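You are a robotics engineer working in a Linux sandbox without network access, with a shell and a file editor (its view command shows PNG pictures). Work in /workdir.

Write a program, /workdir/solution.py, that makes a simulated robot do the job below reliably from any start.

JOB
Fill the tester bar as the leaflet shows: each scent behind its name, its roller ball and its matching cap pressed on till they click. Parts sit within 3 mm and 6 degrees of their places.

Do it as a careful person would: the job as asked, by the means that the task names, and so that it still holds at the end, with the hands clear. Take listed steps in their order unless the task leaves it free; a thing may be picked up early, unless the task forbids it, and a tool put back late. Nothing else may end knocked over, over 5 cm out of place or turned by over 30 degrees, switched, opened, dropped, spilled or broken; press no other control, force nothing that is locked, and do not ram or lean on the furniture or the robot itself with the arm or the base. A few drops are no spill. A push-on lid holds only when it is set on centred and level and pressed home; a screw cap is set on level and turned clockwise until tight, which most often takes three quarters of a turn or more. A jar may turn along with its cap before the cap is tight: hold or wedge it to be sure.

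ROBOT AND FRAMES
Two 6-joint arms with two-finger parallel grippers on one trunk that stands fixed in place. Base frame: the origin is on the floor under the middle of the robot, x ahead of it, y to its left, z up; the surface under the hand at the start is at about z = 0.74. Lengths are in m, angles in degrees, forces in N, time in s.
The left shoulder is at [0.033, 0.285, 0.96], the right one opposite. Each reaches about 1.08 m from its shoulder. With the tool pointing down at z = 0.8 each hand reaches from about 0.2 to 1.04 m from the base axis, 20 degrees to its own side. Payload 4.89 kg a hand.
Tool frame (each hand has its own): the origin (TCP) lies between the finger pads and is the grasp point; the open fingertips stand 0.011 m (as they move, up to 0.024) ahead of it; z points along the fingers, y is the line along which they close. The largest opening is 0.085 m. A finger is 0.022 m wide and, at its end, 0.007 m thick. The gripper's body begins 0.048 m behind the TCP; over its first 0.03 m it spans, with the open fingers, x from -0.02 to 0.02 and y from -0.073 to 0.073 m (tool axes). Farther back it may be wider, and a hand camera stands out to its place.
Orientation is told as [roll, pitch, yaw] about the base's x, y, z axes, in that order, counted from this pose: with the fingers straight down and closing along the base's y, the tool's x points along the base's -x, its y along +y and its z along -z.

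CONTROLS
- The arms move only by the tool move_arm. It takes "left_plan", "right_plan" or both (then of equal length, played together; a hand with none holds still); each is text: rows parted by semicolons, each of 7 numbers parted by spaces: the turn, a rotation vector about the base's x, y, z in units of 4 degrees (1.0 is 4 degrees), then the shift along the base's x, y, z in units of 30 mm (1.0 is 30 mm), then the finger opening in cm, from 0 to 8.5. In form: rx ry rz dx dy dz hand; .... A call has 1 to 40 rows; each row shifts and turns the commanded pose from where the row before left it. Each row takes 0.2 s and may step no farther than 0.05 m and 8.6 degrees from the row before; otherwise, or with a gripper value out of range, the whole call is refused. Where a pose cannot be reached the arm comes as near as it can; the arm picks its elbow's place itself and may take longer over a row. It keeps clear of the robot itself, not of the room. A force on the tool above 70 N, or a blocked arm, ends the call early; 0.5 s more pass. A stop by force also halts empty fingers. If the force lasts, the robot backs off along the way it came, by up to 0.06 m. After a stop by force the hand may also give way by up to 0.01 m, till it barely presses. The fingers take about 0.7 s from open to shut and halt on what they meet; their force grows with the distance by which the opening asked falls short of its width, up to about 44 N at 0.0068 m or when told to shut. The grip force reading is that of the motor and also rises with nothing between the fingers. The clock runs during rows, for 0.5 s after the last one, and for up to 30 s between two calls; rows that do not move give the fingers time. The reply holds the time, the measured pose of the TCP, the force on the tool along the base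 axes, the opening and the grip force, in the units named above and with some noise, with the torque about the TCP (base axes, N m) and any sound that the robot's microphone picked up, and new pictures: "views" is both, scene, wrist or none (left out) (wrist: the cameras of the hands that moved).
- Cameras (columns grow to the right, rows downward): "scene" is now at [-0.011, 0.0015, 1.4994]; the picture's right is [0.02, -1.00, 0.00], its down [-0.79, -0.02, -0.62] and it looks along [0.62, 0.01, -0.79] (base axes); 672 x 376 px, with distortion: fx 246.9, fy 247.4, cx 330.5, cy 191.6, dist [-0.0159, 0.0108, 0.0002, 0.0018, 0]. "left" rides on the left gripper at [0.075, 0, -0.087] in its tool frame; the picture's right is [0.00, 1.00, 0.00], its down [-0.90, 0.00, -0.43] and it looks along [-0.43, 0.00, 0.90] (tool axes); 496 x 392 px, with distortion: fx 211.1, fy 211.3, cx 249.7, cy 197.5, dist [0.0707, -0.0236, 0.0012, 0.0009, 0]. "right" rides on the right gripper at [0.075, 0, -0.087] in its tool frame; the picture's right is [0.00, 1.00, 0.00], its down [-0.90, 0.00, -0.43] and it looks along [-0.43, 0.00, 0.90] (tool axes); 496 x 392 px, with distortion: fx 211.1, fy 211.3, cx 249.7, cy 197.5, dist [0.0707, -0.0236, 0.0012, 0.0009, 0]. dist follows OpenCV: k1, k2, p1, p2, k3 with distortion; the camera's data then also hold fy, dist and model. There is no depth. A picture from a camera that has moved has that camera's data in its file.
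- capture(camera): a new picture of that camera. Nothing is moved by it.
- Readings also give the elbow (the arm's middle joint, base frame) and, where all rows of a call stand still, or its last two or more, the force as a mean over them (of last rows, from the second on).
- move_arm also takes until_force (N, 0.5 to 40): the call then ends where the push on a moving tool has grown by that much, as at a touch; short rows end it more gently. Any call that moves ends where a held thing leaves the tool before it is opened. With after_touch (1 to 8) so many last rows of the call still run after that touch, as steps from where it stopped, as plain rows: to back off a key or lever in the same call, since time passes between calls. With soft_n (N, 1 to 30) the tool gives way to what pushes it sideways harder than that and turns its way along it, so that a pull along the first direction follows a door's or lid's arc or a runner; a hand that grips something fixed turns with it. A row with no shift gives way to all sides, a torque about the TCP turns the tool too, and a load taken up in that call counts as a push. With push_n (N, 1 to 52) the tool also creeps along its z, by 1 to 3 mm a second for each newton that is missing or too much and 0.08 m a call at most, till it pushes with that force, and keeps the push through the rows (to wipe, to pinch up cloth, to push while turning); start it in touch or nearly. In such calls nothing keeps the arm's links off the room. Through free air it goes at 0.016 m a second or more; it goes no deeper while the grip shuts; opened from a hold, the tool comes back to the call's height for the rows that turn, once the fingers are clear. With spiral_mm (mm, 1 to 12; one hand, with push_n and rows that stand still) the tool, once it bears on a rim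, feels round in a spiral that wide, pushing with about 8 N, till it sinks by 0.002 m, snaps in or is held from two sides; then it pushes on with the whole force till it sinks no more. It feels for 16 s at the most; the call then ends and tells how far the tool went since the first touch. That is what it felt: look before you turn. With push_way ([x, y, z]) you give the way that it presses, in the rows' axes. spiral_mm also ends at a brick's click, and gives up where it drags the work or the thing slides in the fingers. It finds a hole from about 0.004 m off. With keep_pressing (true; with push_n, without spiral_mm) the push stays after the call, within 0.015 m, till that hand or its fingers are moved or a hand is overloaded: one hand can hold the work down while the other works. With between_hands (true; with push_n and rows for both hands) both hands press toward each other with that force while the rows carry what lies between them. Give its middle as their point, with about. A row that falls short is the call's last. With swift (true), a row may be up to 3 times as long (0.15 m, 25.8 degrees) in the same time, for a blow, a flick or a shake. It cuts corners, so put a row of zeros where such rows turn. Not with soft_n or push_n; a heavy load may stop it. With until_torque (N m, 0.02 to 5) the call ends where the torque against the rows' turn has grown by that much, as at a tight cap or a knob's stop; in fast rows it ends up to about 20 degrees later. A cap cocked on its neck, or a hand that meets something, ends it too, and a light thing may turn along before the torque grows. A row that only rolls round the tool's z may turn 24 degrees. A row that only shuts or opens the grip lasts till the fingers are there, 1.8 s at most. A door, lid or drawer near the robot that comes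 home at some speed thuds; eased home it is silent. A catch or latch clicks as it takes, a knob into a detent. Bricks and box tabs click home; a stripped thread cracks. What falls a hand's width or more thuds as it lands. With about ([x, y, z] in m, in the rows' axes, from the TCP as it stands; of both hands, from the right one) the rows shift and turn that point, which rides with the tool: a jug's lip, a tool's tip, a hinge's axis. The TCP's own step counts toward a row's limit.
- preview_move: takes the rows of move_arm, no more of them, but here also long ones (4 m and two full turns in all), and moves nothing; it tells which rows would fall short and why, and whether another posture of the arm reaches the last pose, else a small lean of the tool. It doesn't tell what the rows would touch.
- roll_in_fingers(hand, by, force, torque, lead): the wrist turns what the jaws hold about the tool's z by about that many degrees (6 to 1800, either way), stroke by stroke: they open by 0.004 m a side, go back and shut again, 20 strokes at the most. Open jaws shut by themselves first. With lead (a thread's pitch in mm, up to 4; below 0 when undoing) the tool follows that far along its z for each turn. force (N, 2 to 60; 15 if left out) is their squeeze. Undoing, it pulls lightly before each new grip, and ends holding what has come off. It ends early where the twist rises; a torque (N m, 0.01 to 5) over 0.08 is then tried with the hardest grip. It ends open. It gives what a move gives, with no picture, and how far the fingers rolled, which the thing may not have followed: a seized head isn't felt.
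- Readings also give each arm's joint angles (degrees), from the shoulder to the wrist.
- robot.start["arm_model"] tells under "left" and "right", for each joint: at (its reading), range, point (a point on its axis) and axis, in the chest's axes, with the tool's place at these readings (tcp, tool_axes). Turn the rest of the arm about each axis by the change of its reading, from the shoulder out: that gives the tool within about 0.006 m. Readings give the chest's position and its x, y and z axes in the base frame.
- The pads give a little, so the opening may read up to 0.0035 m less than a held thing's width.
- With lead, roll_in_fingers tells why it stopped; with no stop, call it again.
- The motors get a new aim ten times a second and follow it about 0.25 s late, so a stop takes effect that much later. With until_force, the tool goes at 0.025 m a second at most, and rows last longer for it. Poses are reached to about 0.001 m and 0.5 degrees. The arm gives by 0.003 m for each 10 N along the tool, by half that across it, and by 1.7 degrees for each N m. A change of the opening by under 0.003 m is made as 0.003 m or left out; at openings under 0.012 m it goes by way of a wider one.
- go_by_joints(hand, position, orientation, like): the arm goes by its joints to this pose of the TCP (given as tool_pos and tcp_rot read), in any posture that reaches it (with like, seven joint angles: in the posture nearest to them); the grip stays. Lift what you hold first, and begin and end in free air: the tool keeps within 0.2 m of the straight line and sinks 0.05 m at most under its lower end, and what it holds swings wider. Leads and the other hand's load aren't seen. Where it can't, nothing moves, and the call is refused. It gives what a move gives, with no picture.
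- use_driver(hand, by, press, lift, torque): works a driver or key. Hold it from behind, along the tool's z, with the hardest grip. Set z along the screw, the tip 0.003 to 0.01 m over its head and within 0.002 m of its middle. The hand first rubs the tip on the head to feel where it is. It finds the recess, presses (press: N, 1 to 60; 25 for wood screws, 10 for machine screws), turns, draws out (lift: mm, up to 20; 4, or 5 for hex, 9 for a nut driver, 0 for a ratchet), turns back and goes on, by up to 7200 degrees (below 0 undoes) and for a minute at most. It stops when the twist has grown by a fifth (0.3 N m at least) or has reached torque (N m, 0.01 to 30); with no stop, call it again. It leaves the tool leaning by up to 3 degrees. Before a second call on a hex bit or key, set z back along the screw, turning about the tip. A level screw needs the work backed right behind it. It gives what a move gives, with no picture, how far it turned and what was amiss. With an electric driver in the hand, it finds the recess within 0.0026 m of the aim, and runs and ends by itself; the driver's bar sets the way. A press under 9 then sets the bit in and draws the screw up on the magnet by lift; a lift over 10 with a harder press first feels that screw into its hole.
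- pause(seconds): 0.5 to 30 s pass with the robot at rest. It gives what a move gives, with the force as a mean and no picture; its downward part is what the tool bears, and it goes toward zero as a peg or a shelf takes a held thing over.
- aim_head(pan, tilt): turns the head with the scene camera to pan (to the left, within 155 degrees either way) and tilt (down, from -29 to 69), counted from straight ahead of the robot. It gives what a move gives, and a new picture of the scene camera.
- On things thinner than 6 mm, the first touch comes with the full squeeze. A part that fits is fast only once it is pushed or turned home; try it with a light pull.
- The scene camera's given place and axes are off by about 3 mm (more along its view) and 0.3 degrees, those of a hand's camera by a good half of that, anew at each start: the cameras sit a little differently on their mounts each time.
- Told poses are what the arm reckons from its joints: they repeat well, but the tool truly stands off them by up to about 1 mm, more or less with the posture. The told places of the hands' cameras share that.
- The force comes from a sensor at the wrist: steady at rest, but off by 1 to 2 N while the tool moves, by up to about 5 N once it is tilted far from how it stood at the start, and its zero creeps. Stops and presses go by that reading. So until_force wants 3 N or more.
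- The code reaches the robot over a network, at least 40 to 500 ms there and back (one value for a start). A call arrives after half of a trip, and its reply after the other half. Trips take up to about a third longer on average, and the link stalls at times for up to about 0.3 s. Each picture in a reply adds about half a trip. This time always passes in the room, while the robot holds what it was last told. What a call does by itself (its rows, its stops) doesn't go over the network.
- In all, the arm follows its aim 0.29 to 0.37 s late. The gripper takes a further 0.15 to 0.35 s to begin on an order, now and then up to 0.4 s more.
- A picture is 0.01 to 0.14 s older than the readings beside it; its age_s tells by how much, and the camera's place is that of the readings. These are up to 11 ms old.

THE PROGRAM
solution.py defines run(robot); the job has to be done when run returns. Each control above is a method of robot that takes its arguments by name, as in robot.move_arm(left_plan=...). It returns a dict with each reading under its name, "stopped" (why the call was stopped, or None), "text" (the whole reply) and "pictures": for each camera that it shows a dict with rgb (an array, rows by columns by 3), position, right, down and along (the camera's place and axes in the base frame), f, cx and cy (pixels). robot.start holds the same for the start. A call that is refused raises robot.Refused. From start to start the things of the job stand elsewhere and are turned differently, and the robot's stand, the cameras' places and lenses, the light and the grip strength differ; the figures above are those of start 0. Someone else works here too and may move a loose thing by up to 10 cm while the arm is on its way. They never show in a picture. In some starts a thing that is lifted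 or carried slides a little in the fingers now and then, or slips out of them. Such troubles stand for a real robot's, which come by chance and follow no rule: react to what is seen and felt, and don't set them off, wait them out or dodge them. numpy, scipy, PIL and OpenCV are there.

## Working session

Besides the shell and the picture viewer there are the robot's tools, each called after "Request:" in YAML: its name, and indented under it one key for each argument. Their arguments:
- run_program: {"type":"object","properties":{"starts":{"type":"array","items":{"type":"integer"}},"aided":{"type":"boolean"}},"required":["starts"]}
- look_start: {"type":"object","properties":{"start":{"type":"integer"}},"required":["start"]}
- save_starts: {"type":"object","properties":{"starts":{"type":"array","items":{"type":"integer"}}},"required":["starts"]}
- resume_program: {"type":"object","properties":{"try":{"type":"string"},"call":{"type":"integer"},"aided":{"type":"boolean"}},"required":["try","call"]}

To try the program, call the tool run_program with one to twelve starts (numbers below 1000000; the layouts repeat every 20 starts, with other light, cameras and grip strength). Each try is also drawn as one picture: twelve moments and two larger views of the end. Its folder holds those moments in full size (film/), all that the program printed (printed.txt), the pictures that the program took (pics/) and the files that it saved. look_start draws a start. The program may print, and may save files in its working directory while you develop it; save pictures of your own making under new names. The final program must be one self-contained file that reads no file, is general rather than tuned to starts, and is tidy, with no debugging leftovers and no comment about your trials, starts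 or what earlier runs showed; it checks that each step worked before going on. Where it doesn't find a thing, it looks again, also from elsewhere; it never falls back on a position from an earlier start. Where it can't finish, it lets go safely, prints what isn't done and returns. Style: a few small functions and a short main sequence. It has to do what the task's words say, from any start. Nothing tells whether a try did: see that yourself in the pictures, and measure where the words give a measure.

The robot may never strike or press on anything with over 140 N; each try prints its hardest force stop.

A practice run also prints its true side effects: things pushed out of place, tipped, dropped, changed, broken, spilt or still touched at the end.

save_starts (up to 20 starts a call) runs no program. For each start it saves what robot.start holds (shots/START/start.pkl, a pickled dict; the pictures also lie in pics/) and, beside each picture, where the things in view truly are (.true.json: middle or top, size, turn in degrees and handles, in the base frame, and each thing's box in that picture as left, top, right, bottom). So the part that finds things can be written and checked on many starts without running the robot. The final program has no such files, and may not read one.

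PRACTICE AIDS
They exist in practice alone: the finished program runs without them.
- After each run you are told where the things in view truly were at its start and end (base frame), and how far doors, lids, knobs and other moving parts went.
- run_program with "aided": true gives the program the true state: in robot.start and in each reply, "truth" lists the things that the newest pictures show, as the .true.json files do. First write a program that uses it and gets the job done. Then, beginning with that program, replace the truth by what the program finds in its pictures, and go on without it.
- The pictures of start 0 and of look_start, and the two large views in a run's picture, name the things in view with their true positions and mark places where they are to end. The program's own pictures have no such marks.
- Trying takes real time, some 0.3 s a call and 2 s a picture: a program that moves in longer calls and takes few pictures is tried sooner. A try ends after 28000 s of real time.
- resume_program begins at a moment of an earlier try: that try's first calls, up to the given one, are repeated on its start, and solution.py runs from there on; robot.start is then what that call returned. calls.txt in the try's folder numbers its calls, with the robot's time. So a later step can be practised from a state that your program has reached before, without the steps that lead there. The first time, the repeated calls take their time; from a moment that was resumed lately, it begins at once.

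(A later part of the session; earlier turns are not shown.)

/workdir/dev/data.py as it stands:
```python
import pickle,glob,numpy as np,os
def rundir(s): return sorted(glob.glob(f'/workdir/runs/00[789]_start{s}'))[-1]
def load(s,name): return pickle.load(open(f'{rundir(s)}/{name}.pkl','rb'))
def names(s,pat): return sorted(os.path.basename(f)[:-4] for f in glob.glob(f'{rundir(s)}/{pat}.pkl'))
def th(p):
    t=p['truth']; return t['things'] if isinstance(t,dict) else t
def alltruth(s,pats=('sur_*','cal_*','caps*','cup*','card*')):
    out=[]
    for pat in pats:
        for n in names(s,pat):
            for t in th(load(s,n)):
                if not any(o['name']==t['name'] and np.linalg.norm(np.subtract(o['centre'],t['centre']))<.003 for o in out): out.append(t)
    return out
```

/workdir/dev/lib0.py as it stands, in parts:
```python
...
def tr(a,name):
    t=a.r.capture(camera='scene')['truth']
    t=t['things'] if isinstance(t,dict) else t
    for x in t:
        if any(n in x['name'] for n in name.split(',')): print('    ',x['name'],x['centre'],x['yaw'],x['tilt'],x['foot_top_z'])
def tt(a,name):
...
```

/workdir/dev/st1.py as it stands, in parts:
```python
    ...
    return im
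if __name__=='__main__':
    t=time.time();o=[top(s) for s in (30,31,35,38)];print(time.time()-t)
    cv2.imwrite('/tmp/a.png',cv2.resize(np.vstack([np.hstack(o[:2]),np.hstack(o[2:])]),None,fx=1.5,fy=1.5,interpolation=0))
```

```bash
cd /workdir/dev; cat > v_core.py <<'E'
"""Fill a scent tester bar: bottles, roller balls, caps, blotter cup and header card."""
import itertools

import cv2
import numpy as np
from numpy.linalg import inv, norm
from scipy.optimize import least_squares
from scipy.spatial import cKDTree
from scipy.spatial.transform import Rotation

TABLE = 0.74
BAR_TOP = TABLE + 0.034
HUES = dict(peony=324, rose=358, fern=120, lilac=264, lagoon=216, honey=47)
UP = np.array([0.0, 0.0, 1.0])


# ---------------------------------------------------------------- geometry

def frame(at=(0, 0, 0), turn=(0, 0, 0)):
    """A 4x4 frame from a place and a rotation vector in degrees."""
    result = np.eye(4)
    result[:3, :3] = Rotation.from_rotvec(turn, degrees=True).as_matrix()
    result[:3, 3] = at
    return result


def shifted(pose, shift, turn=(0, 0, 0)):
    """The pose turned about its own origin and shifted, both in base axes."""
    result = frame(turn=turn) @ pose
    result[:3, 3] = pose[:3, 3] + shift
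    return result


def carried(pose, points):
    return np.asarray(points) @ pose[:3, :3].T + pose[:3, 3]


def heading(vector):
    return np.degrees(np.arctan2(vector[1], vector[0]))


def rings(*circles, count=32):
    """Points on circles (radius, height) about the z axis."""
    angle = np.linspace(0, 2 * np.pi, count, endpoint=False)
    return np.array([(r * np.cos(a), r * np.sin(a), z) for r, z in circles for a in angle])


def lattice(xs, ys, zs):
    return np.array(list(itertools.product(xs, ys, zs)), float)


# ---------------------------------------------------------------- pictures

class View:
    """A white-balanced picture with its camera."""

    def __init__(self, picture, mount=np.eye(4)):
        told = np.eye(4)
        told[:3] = np.transpose([picture[k] for k in ("right", "down", "along", "position")])
        self.told, self.pose = told, told @ mount
        self.lens = np.array([[picture["f"], 0, picture["cx"]],
                              [0, picture["fy"], picture["cy"]], [0, 0, 1]])
        self.dist = np.array(picture["dist"], float)
        rgb = np.float32(picture["rgb"])
        light = rgb.sum(2)
        self.rgb = rgb / np.median(rgb[light >= np.percentile(light, 70)], axis=0)
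        self.grey = self.rgb.mean(2)
        dark = np.uint8(cv2.blur(self.rgb.max(2), (3, 3)) < 0.27)
        _, regions = cv2.connectedComponents(cv2.morphologyEx(dark, cv2.MORPH_OPEN, np.ones((5, 5))))
        hand = np.isin(regions, regions[-3]) & (regions > 0)
        self.clear = np.float32(cv2.dilate(np.uint8(hand), np.ones((5, 5))) == 0)
        self.keys = {}

    def project(self, points, pose=None):
        pose = self.pose if pose is None else pose
        local = (points - pose[:3, 3]) @ pose[:3, :3]
        x, y = np.moveaxis(np.clip(local[..., :2] / np.maximum(local[..., 2:], 1e-3), -1.9, 1.9), -1, 0)
        k1, k2, p1, p2 = self.dist[:4]
        r = x * x + y * y
        gain = 1 + np.minimum(r, 3.5) * (k1 + k2 * np.minimum(r, 3.5))
        bent = np.stack([x * gain + 2 * p1 * x * y + p2 * (r + 2 * x * x),
                         y * gain + 2 * p2 * x * y + p1 * (r + 2 * y * y)], -1)
        return bent * self.lens.diagonal()[:2] + self.lens[:2, 2]

    def at_height(self, pixels, z):
        """Where the rays through these pixels meet a level plane."""
        flat = cv2.undistortPoints(np.float64(pixels).reshape(-1, 1, 2), self.lens, self.dist)[:, 0]
        rays = np.c_[flat, np.ones(len(flat))] @ self.pose[:3, :3].T
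        return self.pose[:3, 3] + rays * ((z - self.pose[2, 3]) / np.minimum(rays[:, 2:], -1e-3))

    def key(self, hue):
        """An image that is high where the picture has this hue."""
        if hue not in self.keys:
            own = cv2.cvtColor(np.float32([[[hue, 1, 1]]]), cv2.COLOR_HSV2RGB)[0, 0]
            own = (own - own.mean()) / norm(own - own.mean())
            across = np.cross(own, np.full(3, 3 ** -0.5))
            self.keys[hue] = np.float32(self.rgb @ own - 1.5 * abs(self.rgb @ across))
        return self.keys[hue]

    def mask(self, hue):
        return np.uint8(cv2.blur(self.key(hue), (3, 3)) > 0.06 + 0.05 * self.grey)

    def blobs(self, hue, z):
        """The middles of the patches of this hue, taken to lie at height z."""
        _, _, stats, middles = cv2.connectedComponentsWithStats(self.mask(hue))
        middles = middles[1:][stats[1:, cv2.CC_STAT_AREA] >= 12]
        return self.at_height(middles, z) if len(middles) else np.zeros((0, 3))


def sample(image, pixels):
    pixels = np.float32(pixels)
    return cv2.remap(image, pixels[..., 0], pixels[..., 1], cv2.INTER_LINEAR)


def find_edges(view, hue, points, reach):
    """Match the outline of a convex body to the picture: points, normals, edge places, weights."""
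    pixels = view.project(points)
    hull = cv2.convexHull(np.float32(pixels), returnPoints=False).ravel()
    first, second = hull, np.roll(hull, -1)
    sides = pixels[second] - pixels[first]
    length = norm(sides, axis=1) + 1e-9
    along = np.arange(0.5, length.sum(), max(1.5, length.sum() / 150))
    side = np.searchsorted(np.cumsum(length), along)
    share = ((np.cumsum(length)[side] - along) / length[side])[:, None]
    rim = points[first[side]] * share + points[second[side]] * (1 - share)
    normal = sides[side, ::-1] * (1, -1) / length[side, None]
    steps = np.arange(-reach - 1, reach + 1.1, 0.5)
    probes = view.project(rim)[:, None] + normal[:, None] * steps[:, None]
    profile = sample(view.key(hue), probes)
    fall = profile[:, :-2] - profile[:, 2:]
    peak = np.argmax(fall[:, 1:-1] * np.exp(-0.5 * (steps[2:-2] / reach) ** 2), axis=1) + 1
    mass = np.maximum(fall - 0.5 * fall[np.arange(len(peak)), peak, None], 0)
    mass *= abs(steps[1:-1] - steps[peak + 1, None]) <= 1.5
    offset = mass @ steps[1:-1] / (mass.sum(1) + 1e-9)
    weight = np.clip(fall[np.arange(len(peak)), peak] / 0.08, 0, 1) * (sample(view.clear, probes).min(1) > 0.99)
    return rim, normal, (view.project(rim) * normal).sum(1) + offset, weight


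def fit(views, bodies, pose, slack, mount_slack=None, reaches=(4, 3, 2, 2)):
    """Move a pose, by about its slack (mm, degrees), till its bodies' outlines meet the pictures' edges.

    With mount_slack the camera's place on its mount is fitted as well.
    Returns the pose, the share of the outline that met an edge, and the mount.
    """
    slack = np.r_[slack, np.zeros(6) if mount_slack is None else mount_slack]
    free = slack > 0

    def unpack(values):
        full = np.zeros(12)
        full[free] = values * slack[free]
        return shifted(pose, full[:3] / 1000, full[3:6]), frame(full[6:9] / 1000, full[9:])

    def misses(values):
        now, mount = unpack(values)
        return np.concatenate([(view.project(carried(now, rim), view.pose @ mount) * normal).sum(1) - place
                               for view, rim, normal, place, _ in edges])

    values = np.zeros(free.sum())
    for reach in reaches:
        now, mount = unpack(values)
        edges = []
        for view in views:
            placed, view.pose = view.pose, view.pose @ mount
            found = [find_edges(view, hue, carried(now, points), reach) for hue, points in bodies]
            view.pose = placed
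            rim, normal, place, weight = map(np.concatenate, zip(*found))
            edges.append((view, carried(inv(now), rim), normal, place, weight))
        weight = np.concatenate([edge[-1] for edge in edges])
        for _ in range(3):
            miss = misses(values)
            trust = weight / (1 + (miss / (0.3 * reach)) ** 2)
            slope = np.transpose([(misses(values + step) - miss) / 0.01 for step in 0.01 * np.eye(len(values))])
            values = values - np.linalg.solve((slope.T * trust) @ slope + np.eye(len(values)),
                                              slope.T @ (trust * miss) + values)
    now, mount = unpack(values)
    return now, (weight * (abs(misses(values)) < 1)).sum() / max((weight > 0).sum(), 20), mount


# ---------------------------------------------------------------- the bar
# Its frame lies in the middle of its top: x toward the back, y to the left.

SOCKETS = {scent: np.array([-0.004, 0.132 - 0.044 * i, -0.024]) for i, scent in enumerate(HUES)}
LABELS = [(HUES[scent], lattice((-0.043, -0.021), socket[1] + np.array([-0.019, 0.019]), [0]))
          for scent, socket in SOCKETS.items()]


def spot_bar(view):
    """The rough frame of the bar from its row of coloured names, or None."""
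    names = np.array([points.mean(0) for _, points in LABELS])
    blobs = [view.blobs(hue, BAR_TOP) for hue, _ in LABELS]
    best, best_score = None, 3.0
    for i, j in itertools.combinations(range(len(names)), 2):
        for a, b in itertools.product(blobs[i], blobs[j]):
            if abs(norm(a - b) / norm(names[i] - names[j]) - 1) < 0.1:
                pose = frame(turn=UP * (heading(a - b) - 90))
                pose[:3, 3] = (a + b) / 2 - carried(pose, (names[i] + names[j]) / 2)
                score = sum(np.exp(-(norm(found - name, axis=1).min() / 0.012) ** 2)
                            for found, name in zip(blobs, carried(pose, names)) if len(found))
                if score > best_score:
                    best, best_score = pose, score
    return best
E
cat > t_cal.py <<'E'
from data import *
from v_core import *
import time
M={}
for s in range(20,40):
    st=pickle.load(open(f'/workdir/shots/{s-20}/start.pkl','rb')) if s<30 else load(s,'start')
    b=[t for t in alltruth(s) if t['name']=='tester bar'][0]
    e=lambda P:'none' if P is None else '%5.1f %5.1f %5.1f %5.2f'%(*((P[:3,3]-b['centre']-[0,0,.017])*1000),heading(P[:,0])-90-b['yaw'])
    o=f'{s} sc '+e(spot_bar(View(st['pictures']['scene'])))
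    for side in ('left','right'):
        V=[View(load(s,f'cal_{side}{i}')) for i in range(4)]
        t=time.time();P=spot_bar(V[0 if s>=30 else 3])
        P,q,m=fit(V,LABELS,P,(10,10,.3,0,0,3),(3,3,3,.3,.3,.3),(6,4,3,2,2))
        M[s,side]=m
        o+=' | '+e(P)+' q%.2f'%q+' m '+' '.join('%4.1f'%x for x in m[:3,3]*1000)+' '+' '.join('%4.1f'%x for x in Rotation.from_matrix(m[:3,:3]).as_rotvec(degrees=True))
    print(o)
print(time.time()-t)
pickle.dump(M,open('mounts.pkl','wb'))
E
python t_cal.py
```

```text
20 sc   2.0   0.4   0.0 -0.01 |   0.3   0.3  -0.0  0.10 q1.00 m  0.6  0.9 -0.2 -0.2  0.0 -0.2 |   0.2   0.1   0.0  0.01 q1.00 m -0.8 -0.9  2.0 -0.2  0.1 -0.1
21 sc  -0.2   4.4   0.0  0.21 |  -0.3  -1.8   0.0 -0.40 q1.00 m  1.4  0.2  0.9 -0.3  0.2  0.2 |  -0.3  -0.6   0.0 -0.41 q1.00 m -1.1 -0.7  1.6  0.1 -0.0  0.1
22 sc   0.0   2.2   0.0 -0.33 |   0.9  -0.1  -0.0 -0.14 q1.00 m -0.3 -2.0 -2.7 -0.2 -0.1 -0.0 |   0.9   0.8  -0.0 -0.03 q0.99 m  1.7 -0.8 -1.4  0.1  0.1  0.0
23 sc  13.5  -4.0   0.0 -0.87 |  -0.2  -0.8  -0.0  0.01 q1.00 m -0.5  2.2 -2.1 -0.2  0.1  0.2 |   1.1  -1.6   0.0  0.14 q1.00 m -1.5  0.9  1.3  0.1  0.1 -0.3
24 sc   7.4  -6.5   0.0  1.00 |  -0.3   1.4   0.0  0.57 q1.00 m  0.1  1.5  1.0 -0.3  0.2 -0.1 |  -0.5   0.3   0.0  0.35 q1.00 m -3.4  1.2  0.8 -0.1  0.3  0.1
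25 sc   5.5  -3.0   0.0 -0.14 |  -0.6   0.8  -0.0  0.12 q0.99 m  0.3  0.5 -1.4 -0.2  0.1  0.0 |  -0.2  -0.0   0.0  0.48 q1.00 m -2.8  0.8  2.2 -0.0  0.2 -0.1
26 sc   9.9  -0.5   0.0 -0.55 |   1.4   0.4  -0.0 -0.09 q1.00 m -0.3  1.1 -3.5 -0.0  0.3 -0.3 |   0.2   0.1  -0.0 -0.40 q1.00 m -0.7  2.0 -2.2  0.0  0.0 -0.1
27 sc   6.6   1.4   0.0 -0.11 |  -1.1  -1.3  -0.0 -0.04 q1.00 m  0.1 -0.4 -0.5 -0.2  0.3  0.4 |   0.3  -0.5  -0.0  0.10 q1.00 m -2.0 -0.7 -1.1 -0.3  0.2  0.1
28 sc   7.9  -3.3   0.0 -0.25 |   0.1   1.1  -0.0  0.54 q1.00 m -1.2  1.5 -2.0 -0.1  0.2 -0.2 |  -0.4  -1.1   0.0  0.11 q1.00 m  0.4 -0.6 -0.0  0.1  0.1  0.2
29 sc  -0.1   1.6   0.0 -0.00 |   0.8   0.8  -0.0  0.25 q1.00 m  1.4 -0.4 -1.0  0.1  0.3 -0.1 |   0.2  -0.4   0.0  0.17 q1.00 m  1.2 -1.6  1.7 -0.1  0.1 -0.3
30 sc  -1.9  -2.7   0.0 -0.41 |   0.4  -1.0   0.0 -0.20 q1.00 m  1.7  2.8  1.5 -0.2  0.3  0.2 |   0.3   0.2   0.0  0.01 q1.00 m -0.8  0.9  0.4 -0.2  0.1  0.1
31 sc   6.6   0.2   0.0  0.36 |   0.6  -0.4  -0.0  0.21 q1.00 m  1.1 -0.3 -3.6 -0.0 -0.1  0.0 |  -0.4   1.0  -0.0  0.23 q1.00 m -0.3 -1.0 -3.9 -0.3 -0.1  0.1
32 sc   2.5   4.3   0.0 -0.44 |  -1.4   0.4  -0.0  0.15 q1.00 m -0.1  1.0 -0.2  0.0  0.5  0.1 |  -0.3  -0.1  -0.0 -0.13 q1.00 m -0.1 -0.2 -1.5 -0.0  0.1  0.3
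33 sc   8.1   3.0   0.0 -0.59 |   0.7  -1.0  -0.0 -0.00 q1.00 m -0.9  1.6 -2.0  0.1  0.2 -0.2 |   1.1  -0.1   0.0 -0.35 q1.00 m  0.8  1.0  2.2 -0.2  0.1 -0.2
34 sc  -5.6   5.2   0.0  0.50 |  -0.9  -0.2   0.0  0.40 q1.00 m  0.3 -1.0  0.6 -0.1 -0.0 -0.3 |  -0.4   0.4  -0.0  0.49 q1.00 m -0.8 -0.7 -2.2 -0.1  0.2  0.0
35 sc  -0.8   3.5   0.0 -0.02 |  -0.6   1.0  -0.0  0.19 q0.99 m -0.3 -1.2 -3.3 -0.0  0.3 -0.2 |  -0.6  -0.2   0.1 -0.11 q0.99 m  1.1 -1.6  4.2 -0.4 -0.1  0.1
36 sc   0.6   3.8   0.0 -0.12 |   1.2  -0.4  -0.0 -0.24 q1.00 m  0.4  2.8 -0.2  0.2  0.3 -0.2 |   0.4   0.2  -0.0 -0.74 q1.00 m  0.6  1.9 -0.8  0.2  0.2 -0.0
37 sc   0.8  -2.0   0.0  0.41 |  -1.4   0.6  -0.0  0.15 q1.00 m  0.0 -0.9 -2.6 -0.1 -0.1  0.1 |   0.0  -0.5   0.0  0.15 q1.00 m -0.8  0.6  3.0  0.0  0.1 -0.1
38 sc   3.7  -1.0   0.0 -0.71 |  -0.6  -0.4  -0.0 -0.25 q0.99 m -0.8  1.6  0.8 -0.0  0.1  0.0 |   0.0  -0.2   0.1 -0.08 q1.00 m -0.2 -0.6  5.3 -0.2  0.3 -0.2
39 sc   2.4   3.8   0.0 -0.24 |  -0.1  -0.4  -0.0 -0.29 q1.00 m -0.9  1.2 -4.0  0.3 -0.0 -0.0 |   1.0  -0.8  -0.0 -0.37 q1.00 m  1.5 -0.6 -0.4 -0.1  0.3 -0.1
0.10601329803466797
```

```bash
cd /workdir/dev; cat > zoom.py <<'E'
from data import *
from v_core import *
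M=pickle.load(open('/workdir/dev/mounts.pkl','rb'))
def V(s,n):
    p=load(s,n); side='left' if ('left' in n or n.startswith('card')) else 'right'
    v=View(p,M[s,side]); v.truth=th(p); v.p=p['p']; v.R=p['R']; return v
def crop(v,centre,sets,half=32,k=5,img=None):
    c=v.project(np.array(centre)); 
    A=np.array([[-k,0,k*(c[0]+half)],[0,-k,k*(c[1]+half)]],float)
    im=cv2.warpAffine(np.uint8(np.clip((v.rgb if img is None else np.dstack([img]*3))*200,0,255))[...,::-1].copy(),A,(2*half*k,2*half*k),flags=cv2.INTER_CUBIC)
    for P in sets:
        for q in v.project(P)@A[:,:2].T+A[:,2]: cv2.circle(im,(int(round(q[0])),int(round(q[1]))),1,(255,255,0),-1)
    return im
def sheet(ims,cols,out='/tmp/a.png'):
    while len(ims)%cols: ims.append(np.zeros_like(ims[0]))
    cv2.imwrite(out,np.vstack([np.hstack(ims[i:i+cols]) for i in range(0,len(ims),cols)]))
def near(v,name):
    c=[t for t in v.truth if name in t['name']]; return min(c,key=lambda t:norm(np.subtract(t['centre'],v.p)[:2]))
def foot(t): return np.array([*t['centre'][:2],t['foot_top_z'][0]])
if __name__=='__main__':
    ims=[]
    for s in (20,21,23,26,27):
        v=V(s,[n for n in names(s,'hov_*') if 'cap' not in n and 'roller' not in n][0]);t=near(v,'tester bottle');ims.append(crop(v,t['centre'],[foot(t)+rings((.01,.022),(.01,.054),(.008,.066),(.01,0),count=16)]))
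    for s in (20,21,23,26,27):
        v=V(s,names(s,'hov_roller*')[0]);t=near(v,'roller');ims.append(crop(v,t['centre'],[foot(t)+rings((.0065,.008),(.0065,.018),count=12)],16,10))
    for s in (30,31,32,33,34):
        v=V(s,'cup1');t=near(v,'cup');ims.append(crop(v,t['centre'],[foot(t)+rings((.0168,0),(.0168,.056),count=24)],40,4))
    for s in (20,21,23,26,27):
        v=V(s,names(s,'hov_cap*')[0]);t=near(v,'cap');ims.append(crop(v,t['centre'],[foot(t)+rings((.0108,0),(.0108,.032),count=16)]))
    sheet(ims,5)
E
python zoom.py
```

```text
(no output)
```

View /tmp/a.png

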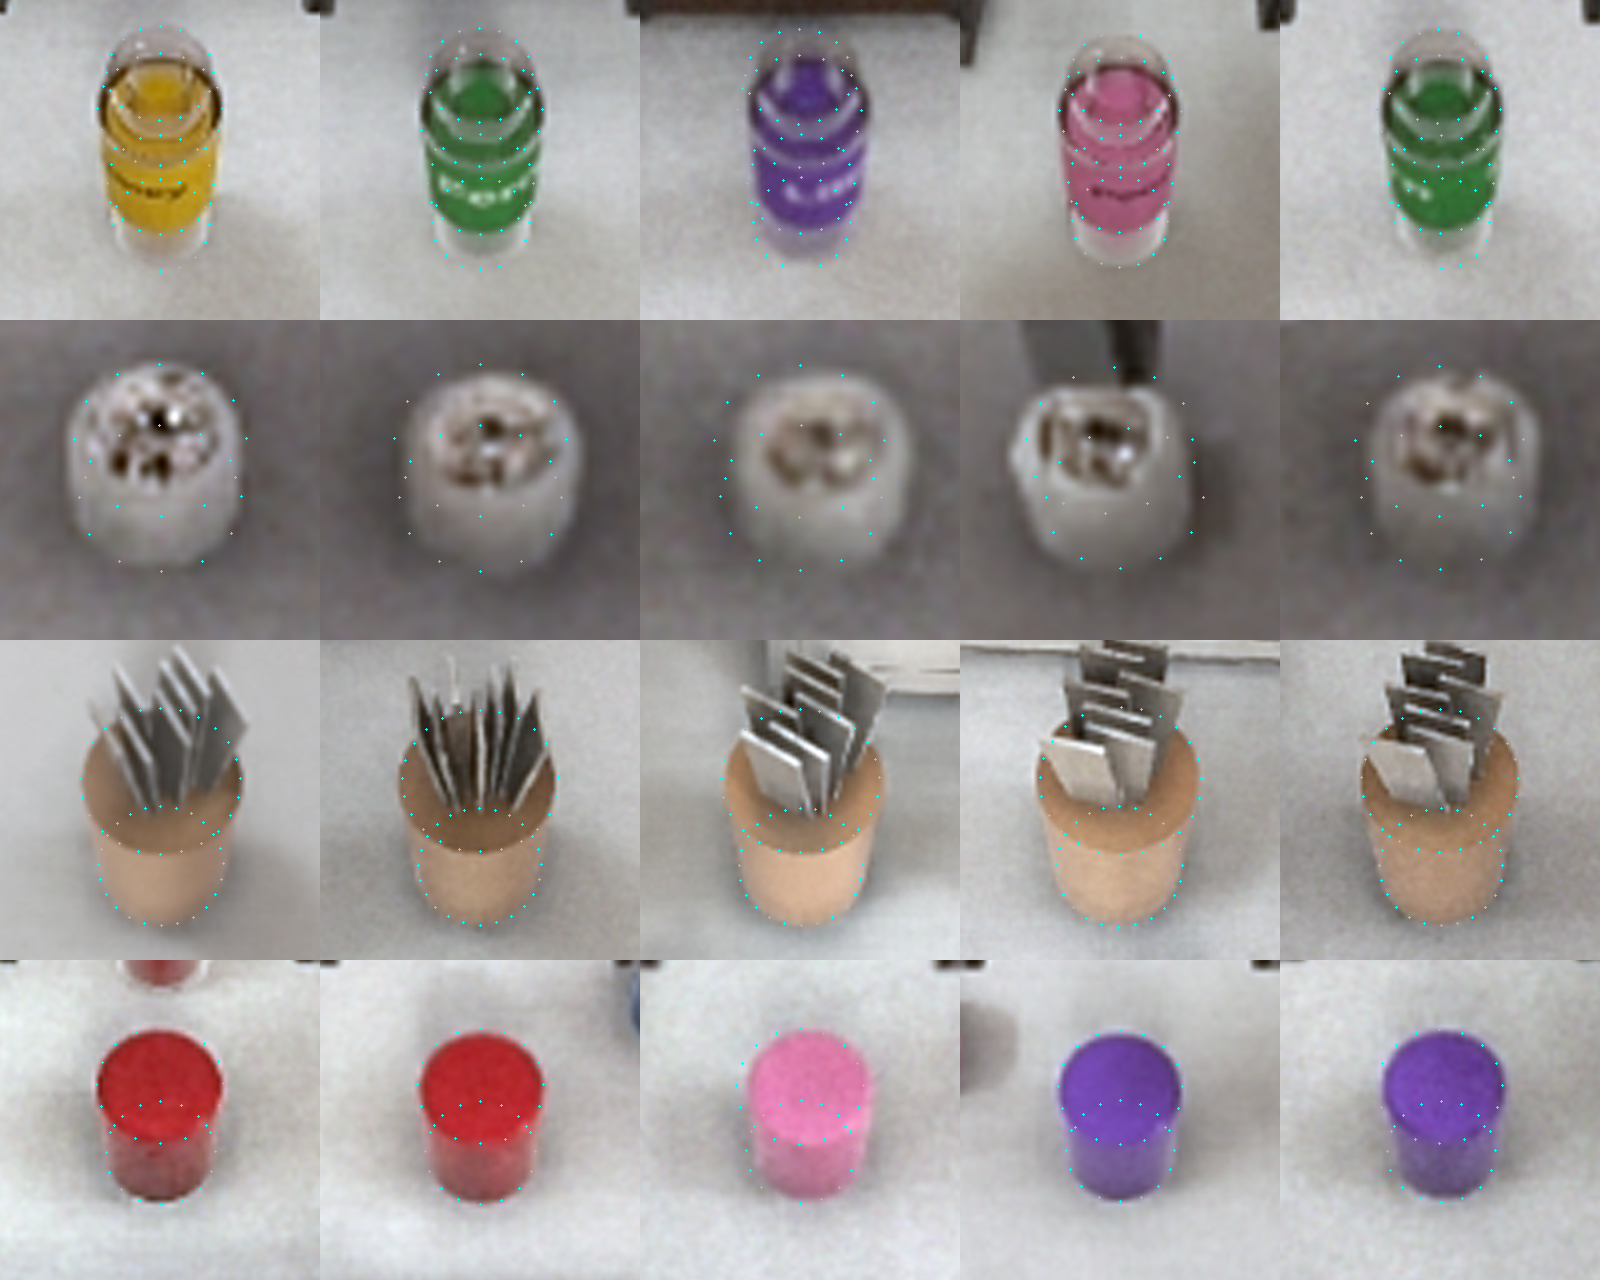

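```bash
cd /workdir/dev; python - <<'E'
s=open('v_core.py').read()
old=s[s.index('    def key(self, hue):'):s.index('    def blobs(self')]
new='''    def key(self, hue):
        """An image that is high where the picture has this hue or, for None, a small pale spot."""
        if hue not in self.keys and hue is None:
            filled = cv2.morphologyEx(self.grey, cv2.MORPH_CLOSE, np.ones((3, 3)))
            self.keys[hue] = np.float32(cv2.morphologyEx(filled, cv2.MORPH_TOPHAT, np.ones((25, 25))))
        elif hue not in self.keys:
            own = cv2.cvtColor(np.float32([[[hue, 1, 1]]]), cv2.COLOR_HSV2RGB)[0, 0]
            own = (own - own.mean()) / norm(own - own.mean())
            across = np.cross(own, np.full(3, 3 ** -0.5))
            self.keys[hue] = np.float32(self.rgb @ own - 1.5 * abs(self.rgb @ across))
        return self.keys[hue]

    def mask(self, hue):
        if hue not in self.masks:
            self.masks[hue] = cv2.blur(self.key(hue), (3, 3)) > 0.05 + 0.05 * self.grey
        return self.masks[hue]

    def overlap(self, hue, points):
        """How well a convex body covers a patch of its hue, from 0 to 1; None if it is out of sight."""
        pixels = self.project(points)
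        pad = int(max(2, 0.2 * np.ptp(pixels, axis=0).min()))
        low, high = np.int32(pixels.min(0)) - pad, np.int32(pixels.max(0)) + pad + 2
        if (low < 0).any() or (high > self.grey.shape[::-1]).any():
            return None
        window = np.s_[low[1]:high[1], low[0]:high[0]]
        inside = np.zeros((high - low)[::-1], np.uint8)
        cv2.fillConvexPoly(inside, cv2.convexHull(np.int32((pixels - low) * 16)), 1, shift=4)
        around = cv2.dilate(inside, np.ones((2 * pad + 1,) * 2)) > 0
        clear, patch, inside = self.clear[window] > 0, self.mask(hue)[window], inside > 0
        if clear[inside].mean() < 0.7:
            return None
        return (patch & inside & clear).sum() / ((inside | patch & around) & clear).sum()

'''
s=s.replace(old,new).replace("self.keys = {}","self.keys, self.masks = {}, {}").replace("connectedComponentsWithStats(self.mask(hue))","connectedComponentsWithStats(np.uint8(self.mask(hue)))")
open('v_core.py','w').write(s)
E
cat > v_parts.py <<'E'
from v_core import *
from collections import namedtuple
Kind = namedtuple("Kind", "name radius height foot outline")
BOTTLE = Kind("bottle", 0.010, 0.066, TABLE, rings((0.010, 0.022), (0.010, 0.053)))
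CAP = Kind("cap", 0.0108, 0.032, TABLE, rings((0.0108, 0), (0.0108, 0.032)))
ROLLER = Kind("roller", 0.0065, 0.023, TABLE + 0.006, rings((0.0065, 0.008), (0.0065, 0.018)))
CUP = Kind("cup", 0.0168, 0.089, TABLE, rings((0.0168, 0), (0.0168, 0.056)))

def likeness(views, kind, hue, pose):
    """The overlap with the pictures in the better part of the views that show the place."""
    seen = [view.overlap(hue, carried(pose, kind.outline)) for view in views]
    seen = sorted((value for value in seen if value is not None), reverse=True)
    count = max(min(2, len(views)), int(0.6 * len(seen) + 0.5))
    return sum(seen[:count]) / count

def resting(kind, middle, toward=None):
    """The frame of a part that stands, or lies with its top toward that heading, with its outline's middle there."""
    pose = frame() if toward is None else frame(turn=UP * toward) @ frame(turn=(0, 90, 0))
    pose[:3, 3] = middle - carried(pose, kind.outline.mean(0))
    return pose

def search(views, kind, hue, lying, allowed=lambda p: True, keep=4):
    z = TABLE + kind.radius if lying else kind.foot + kind.outline[:, 2].mean()
    spots = np.vstack([view.blobs(hue, z) for view in views])
    spots = spots[[allowed(spot) for spot in spots]]
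    _, first = np.unique(np.round(spots / 0.006), axis=0, return_index=True)
    guesses = [resting(kind, spot, toward) for spot in spots[first] for toward in ((0, 45, 90, 135) if lying else (None,))]
    guesses = sorted(((likeness(views, kind, hue, pose), i, pose) for i, pose in enumerate(guesses)), reverse=True)
    found = []
    for score, _, pose in guesses:
        if len(found) == keep or score < 0.3:
            break
        if all(norm(carried(pose, kind.outline.mean(0)) - carried(other, kind.outline.mean(0))) > 0.015 for _, other in found):
            good = [view for view in views if (view.overlap(hue, carried(pose, kind.outline)) or 0) > 0.5 * score]
            pose, q, _ = fit(good, [(hue, kind.outline)], pose, (5, 5, 0.5, 0, 0, 20 * lying))
            found.append((likeness(views, kind, hue, pose), pose))
    return sorted(found, key=lambda item: -item[0])
E
cat > t_par.py <<'E'
from zoom import *
from v_parts import *
import time,sys
for s in map(int,sys.argv[1:]):
    t0=time.time()
    W=[V(s,n) for n in names(s,'sur_*a' if s>=30 else 'sur_*')];T=alltruth(s)
    b=[t for t in T if t['name']=='tester bar'][0];bar=frame([*b['centre'][:2],BAR_TOP],UP*(b['yaw']+90))
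    ok=lambda p:(abs(carried(inv(bar),p)[:2])>(.048,.162)).any() and .25<p[0]<1.05 and abs(p[1])<.6
    def desc(r,kind,name,lying=None):
        c=carried(r[1],(0,0,kind.height/2));d=[(norm(np.subtract(t['centre'],c)),t) for t in T if name in t['name'] and (lying is None or (t['tilt']>45)==lying)]
        return (r[0],min([x[0] for x in d]+[1])*1000)
    o=f'{s} '
    for kind,nm in ((BOTTLE,'B'),(CAP,'C')):
        tr=[];fa=[]
        for sc,h in HUES.items():
            R=[desc(r,kind,sc if kind is BOTTLE else 'cap',l) for l in ((False,) if kind is BOTTLE else (False,True)) for r in search(W,kind,h,l,ok)]
            R.sort(reverse=True);tr.append(R[0] if R else (0,0));fa.append(R[1][0] if len(R)>1 else 0)
        o+=nm+' '+' '.join('%2d/%.0f(%2d)'%(100*a[0],a[1],100*f) for a,f in zip(tr,fa))+' | '
    o+='U '+' '.join('%2d/%.0f'%(100*a,e) for a,e in [desc(r,CUP,'cup') for r in search(W,CUP,26,False,ok,2)])
    o+=' R '+' '.join('%2d/%.0f'%(100*a,min(e,99)) for a,e in [desc(r,ROLLER,'roller') for r in search(W,ROLLER,None,False,ok,8)])
    print(o,'%.0fs'%(time.time()-t0),flush=True)
E
(python t_par.py $(seq 20 29) > /tmp/o1 &  python t_par.py $(seq 30 39) > /tmp/o2; wait); cat /tmp/o1 /tmp/o2
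```

```text
20 B 71/2(61) 84/1(63) 72/3(51) 67/3(63) 75/3(56) 85/1(58) | C 89/1(71) 90/1(70) 85/1(71) 89/1(72) 88/135(71) 91/82(72) | U 77/1 61/566 R 86/0 83/46 75/1 74/1 72/0 69/46 60/99 50/99 3s
21 B 74/2(63) 86/2(59) 71/1(62) 82/5(65) 78/2(61) 87/2(55) | C 88/1(72) 93/1(72) 78/1(63) 84/1(76) 88/1(71) 91/1(70) | U 71/1 59/743 R 78/1 74/1 73/1 72/1 72/0 61/99 60/99 31/99 3s
22 B 72/1(57) 87/1(65) 70/3(47) 60/1(59) 84/2(60) 55/333(47) | C 78/1(64) 89/1(70) 82/1(70) 81/1(69) 86/1(73) 90/1(74) | U 75/1 46/15 R 66/1 64/99 64/1 62/1 62/99 60/46 57/99 56/99 2s
23 B 64/437(61) 64/110(54) 70/3(59) 76/4(67) 80/2(58) 86/1(59) | C 83/2(68) 89/2(69) 83/3(62) 89/2(72) 80/3(67) 93/2(73) | U 56/2 46/619 R 85/46 82/46 70/2 69/2 68/2 67/2 63/69 61/99 2s
24 B 60/476(55) 82/1(55) 59/241(40) 70/2(60) 78/2(59) 85/1(59) | C 83/2(71) 92/1(74) 83/1(64) 88/1(70) 89/2(70) 91/1(72) | U 78/1 37/403 R 86/1 76/1 75/1 73/1 72/1 70/47 59/99 55/99 2s
25 B 65/3(59) 78/1(52) 65/3(55) 69/3(65) 72/2(46) 81/2(52) | C 77/1(67) 87/3(72) 68/2(58) 86/2(69) 87/2(70) 87/2(72) | U 74/3 50/534 R 67/1 65/1 65/1 63/46 59/1 58/99 53/99 52/99 2s
26 B 68/2(62) 83/1(48) 70/2(47) 70/3(66) 91/4(60) 88/1(57) | C 82/2(70) 91/1(76) 81/1(66) 81/1(71) 90/1(66) 90/1(73) | U 66/1 46/605 R 89/46 84/0 81/1 79/1 79/1 78/1 60/99 51/99 2s
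27 B 68/3(51) 84/2(69) 56/1(55) 64/172(54) 81/1(58) 84/1(51) | C 86/1(68) 89/2(75) 69/2(56) 80/1(69) 86/1(67) 88/2(78) | U 77/1 51/315 R 82/1 70/1 69/1 65/1 64/46 63/99 61/99 55/99 2s
28 B 70/3(56) 84/2(68) 59/3(44) 63/3(58) 76/2(58) 80/1(51) | C 83/2(65) 89/2(72) 82/2(70) 84/1(72) 89/2(67) 90/2(80) | U 78/2 49/310 R 89/1 84/1 84/1 81/1 79/46 57/99 54/99 53/99 2s
29 B 64/1(62) 83/1(70) 65/2(47) 65/421(64) 78/1(58) 85/1(53) | C 79/1(71) 89/1(78) 81/1(68) 74/1(70) 82/2(66) 93/1(73) | U 68/1 40/755 R 77/1 70/46 61/1 59/1 58/99 55/99 55/99 50/99 2s
30 B 76/1(61) 83/1(58) 56/2(55) 69/3(59) 61/227(53) 88/1(50) | C 84/1(71) 89/1(67) 69/1(51) 89/1(74) 86/1(68) 88/1(72) | U 61/1 44/518 R 79/1 74/46 69/0 68/1 59/99 57/99 54/99 54/42 2s
31 B 76/4(61) 84/1(66) 62/294(56) 73/2(62) 80/1(46) 87/1(55) | C 80/1(70) 88/1(69) 78/0(59) 82/1(72) 91/1(74) 87/0(67) | U 52/587 52/577 R 88/2 81/1 76/1 76/1 76/46 64/31 60/99 60/99 3s
32 B 74/2(63) 86/1(56) 65/3(57) 57/375(54) 55/382(55) 81/1(52) | C 87/1(70) 91/1(70) 83/1(74) 85/1(68) 89/1(67) 92/82(81) | U 78/1 41/24 R 83/1 81/47 81/1 75/1 71/1 61/23 56/99 56/99 2s
33 B 75/2(59) 92/1(56) 70/2(57) 73/2(54) 81/2(58) 91/1(60) | C 83/2(72) 93/2(72) 65/1(54) 81/2(72) 85/2(67) 90/1(68) | U 81/1 56/491 R 79/1 78/1 75/1 74/1 72/1 71/1 58/99 55/99 2s
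34 B 77/4(63) 85/1(57) 66/2(61) 79/2(63) 80/1(58) 87/3(45) | C 90/1(75) 91/1(70) 73/1(56) 81/1(71) 86/1(66) 92/1(76) | U 82/1 42/437 R 88/47 85/1 82/1 81/1 80/1 79/1 61/99 58/99 3s
35 B 67/3(62) 84/1(58) 54/3(53) 69/2(58) 59/228(49) 86/1(54) | C 79/1(66) 88/1(74) 71/2(56) 81/1(74) 87/2(63) 92/1(74) | U 69/1 37/168 R 74/46 72/1 72/1 70/47 68/1 57/99 55/99 54/99 2s
36 B 72/3(58) 84/3(57) 66/2(45) 55/106(52) 77/1(59) 85/1(43) | C 75/2(68) 90/2(68) 80/1(69) 87/2(65) 83/2(69) 90/2(70) | U 80/2 49/17 R 85/1 74/1 69/1 68/1 68/1 63/1 57/99 55/99 2s
37 B 69/2(55) 84/1(58) 68/1(47) 73/2(54) 79/2(55) 82/1(56) | C 81/1(62) 91/2(73) 86/2(70) 83/2(71) 88/2(72) 92/1(73) | U 81/1 46/477 R 84/47 78/1 69/1 68/1 56/99 56/99 53/99 53/99 2s
38 B 70/2(47) 80/3(63) 67/1(42) 65/5(42) 56/269(54) 81/1(54) | C 88/1(69) 89/1(72) 82/2(64) 85/1(70) 87/1(69) 87/2(66) | U 58/1 46/571 R 72/1 72/1 70/1 63/1 61/46 60/2 54/99 54/99 2s
39 B 61/435(57) 84/2(56) 69/3(59) 73/3(66) 81/1(58) 83/2(58) | C 82/2(70) 86/2(71) 73/2(58) 87/2(72) 83/2(63) 91/2(75) | U 77/2 52/271 R 78/46 77/2 77/1 68/1 68/2 67/1 58/99 56/99 2s
```

```bash
cd /workdir/dev; cat > t_z.py <<'E'
from zoom import *
from v_parts import *
ims=[]
for s,nm in ((22,'honey'),(23,'peony'),(24,'fern'),(30,'lagoon'),(32,'lilac'),(35,'fern'),(36,'lilac'),(31,'cup')):
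    W=[V(s,n) for n in names(s,'sur_*a' if s>=30 else 'sur_*')];T=[t for t in alltruth(s) if nm in t['name']]
    if not T: print(s,nm,'no truth');continue
    k=CUP if nm=='cup' else BOTTLE;h=HUES.get(nm,26);P=frame(foot(T[0]));row=[]
    for v in W:
        o=v.overlap(h,carried(P,k.outline))
        if o is not None:
            a=crop(v,T[0]['centre'],[],20,4);b=crop(v,T[0]['centre'],[carried(P,k.outline)[::4]],20,4,np.float32(v.mask(h)))
            cv2.putText(a,'%.2f'%o,(2,15),0,.5,(0,0,255),2);row+=[a,b]
    ims+=(row+[np.zeros((160,160,3),np.uint8)]*12)[:12];print(s,nm,T[0]['centre'])
sheet(ims,12)
E
python t_z.py
```

```text
22 honey [0.494, 0.148, 0.773]
23 peony [0.433, 0.138, 0.773]
24 fern [0.451, 0.211, 0.773]
30 lagoon [0.836, 0.146, 0.773]
32 lilac [0.435, 0.226, 0.773]
35 fern [0.54, 0.006, 0.773]
36 lilac [0.823, 0.292, 0.773]
31 cup [0.452, -0.348, 0.784]
```

View /tmp/a.png

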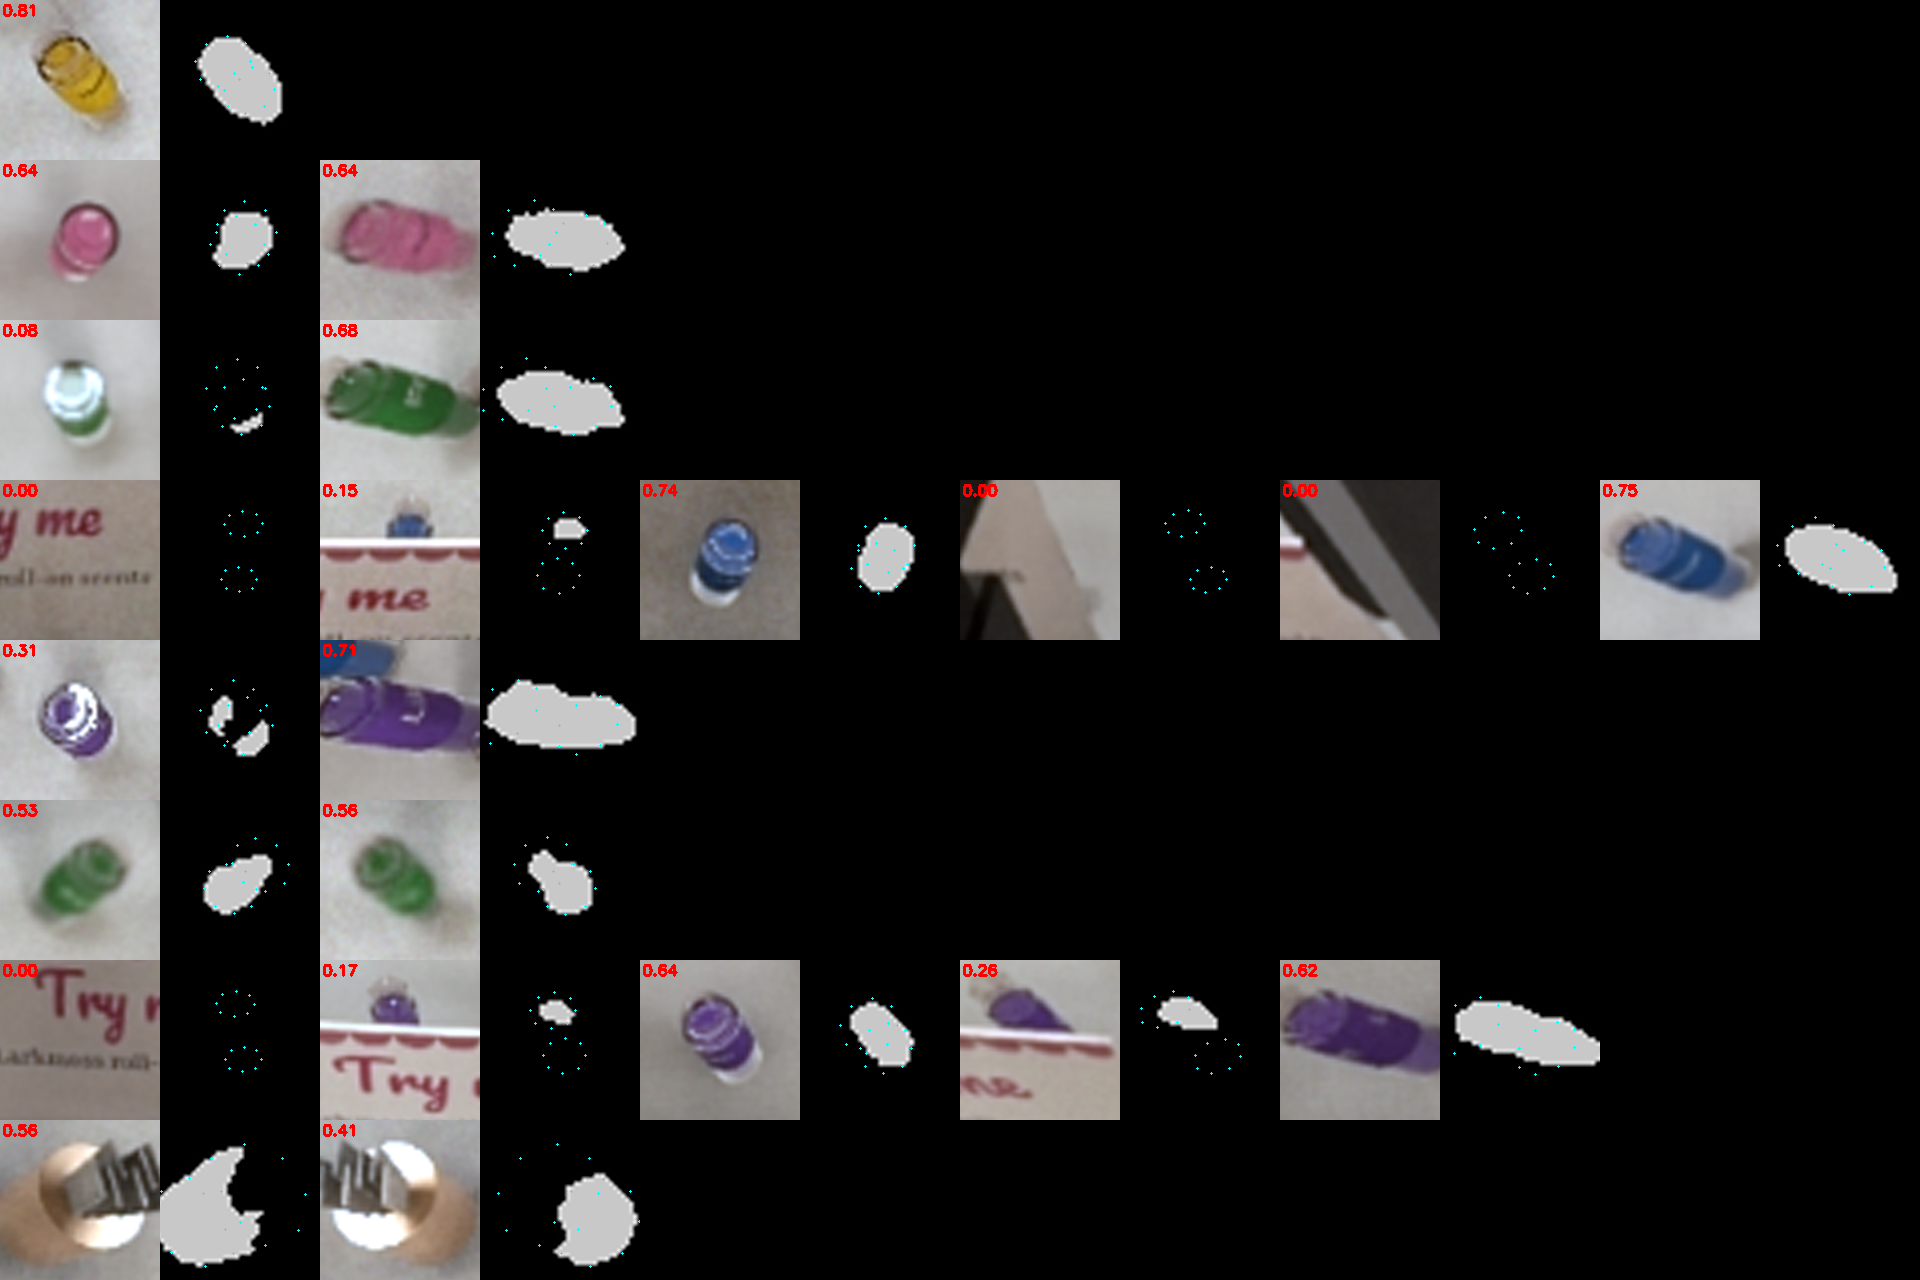

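```bash
cd /workdir/dev; cat > t_z.py <<'E'
from zoom import *
ims=[]
for s,n in ((30,'sur_left1a'),(33,'sur_left1a'),(32,'sur_left1b'),(36,'sur_left1a')):
    v=V(s,n);t=[t for t in alltruth(s) if 'header' in t['name']][0]
    P=frame(t['centre'],UP*(t['yaw']+90))
    y,z=np.meshgrid(np.arange(.1,-.1,-.00025),np.arange(.08,-.02,-.00025))
    Q=carried(P,np.stack([-.0015+z*np.tan(np.radians(2))*0,y,z],-1))
    im=np.uint8(np.clip(cv2.remap(np.float32(v.rgb),*np.moveaxis(np.float32(v.project(Q)),-1,0),cv2.INTER_CUBIC)*200,0,255))[...,::-1].copy()
    im[60,::8]=(255,255,0);im[::8,60]=(255,255,0);im[::8,740]=(255,255,0);im[100,::8]=(255,0,0)
    ims.append(im)
    k=cv2.cvtColor(np.float32(im)/200,cv2.COLOR_BGR2HSV).reshape(-1,3);k=k[k[:,1]>.4];print(np.percentile((k[:,0]+180)%360+180,[10,50,90]),np.median(k,0))
sheet(ims,2)
E
python t_z.py
```

```text
[348.35821533 357.96606445 367.05883789] [240.           0.46153834   0.595     ]
[354.33959961 360.         364.89794922] [28.79997     0.45045036  0.58      ]
[346.66668701 353.57141113 380.99996948] [349.5238      0.4577464   0.62     ]
[270.58822632 353.6842041  357.777771  ] [353.4375       0.44067782   0.65      ]
```

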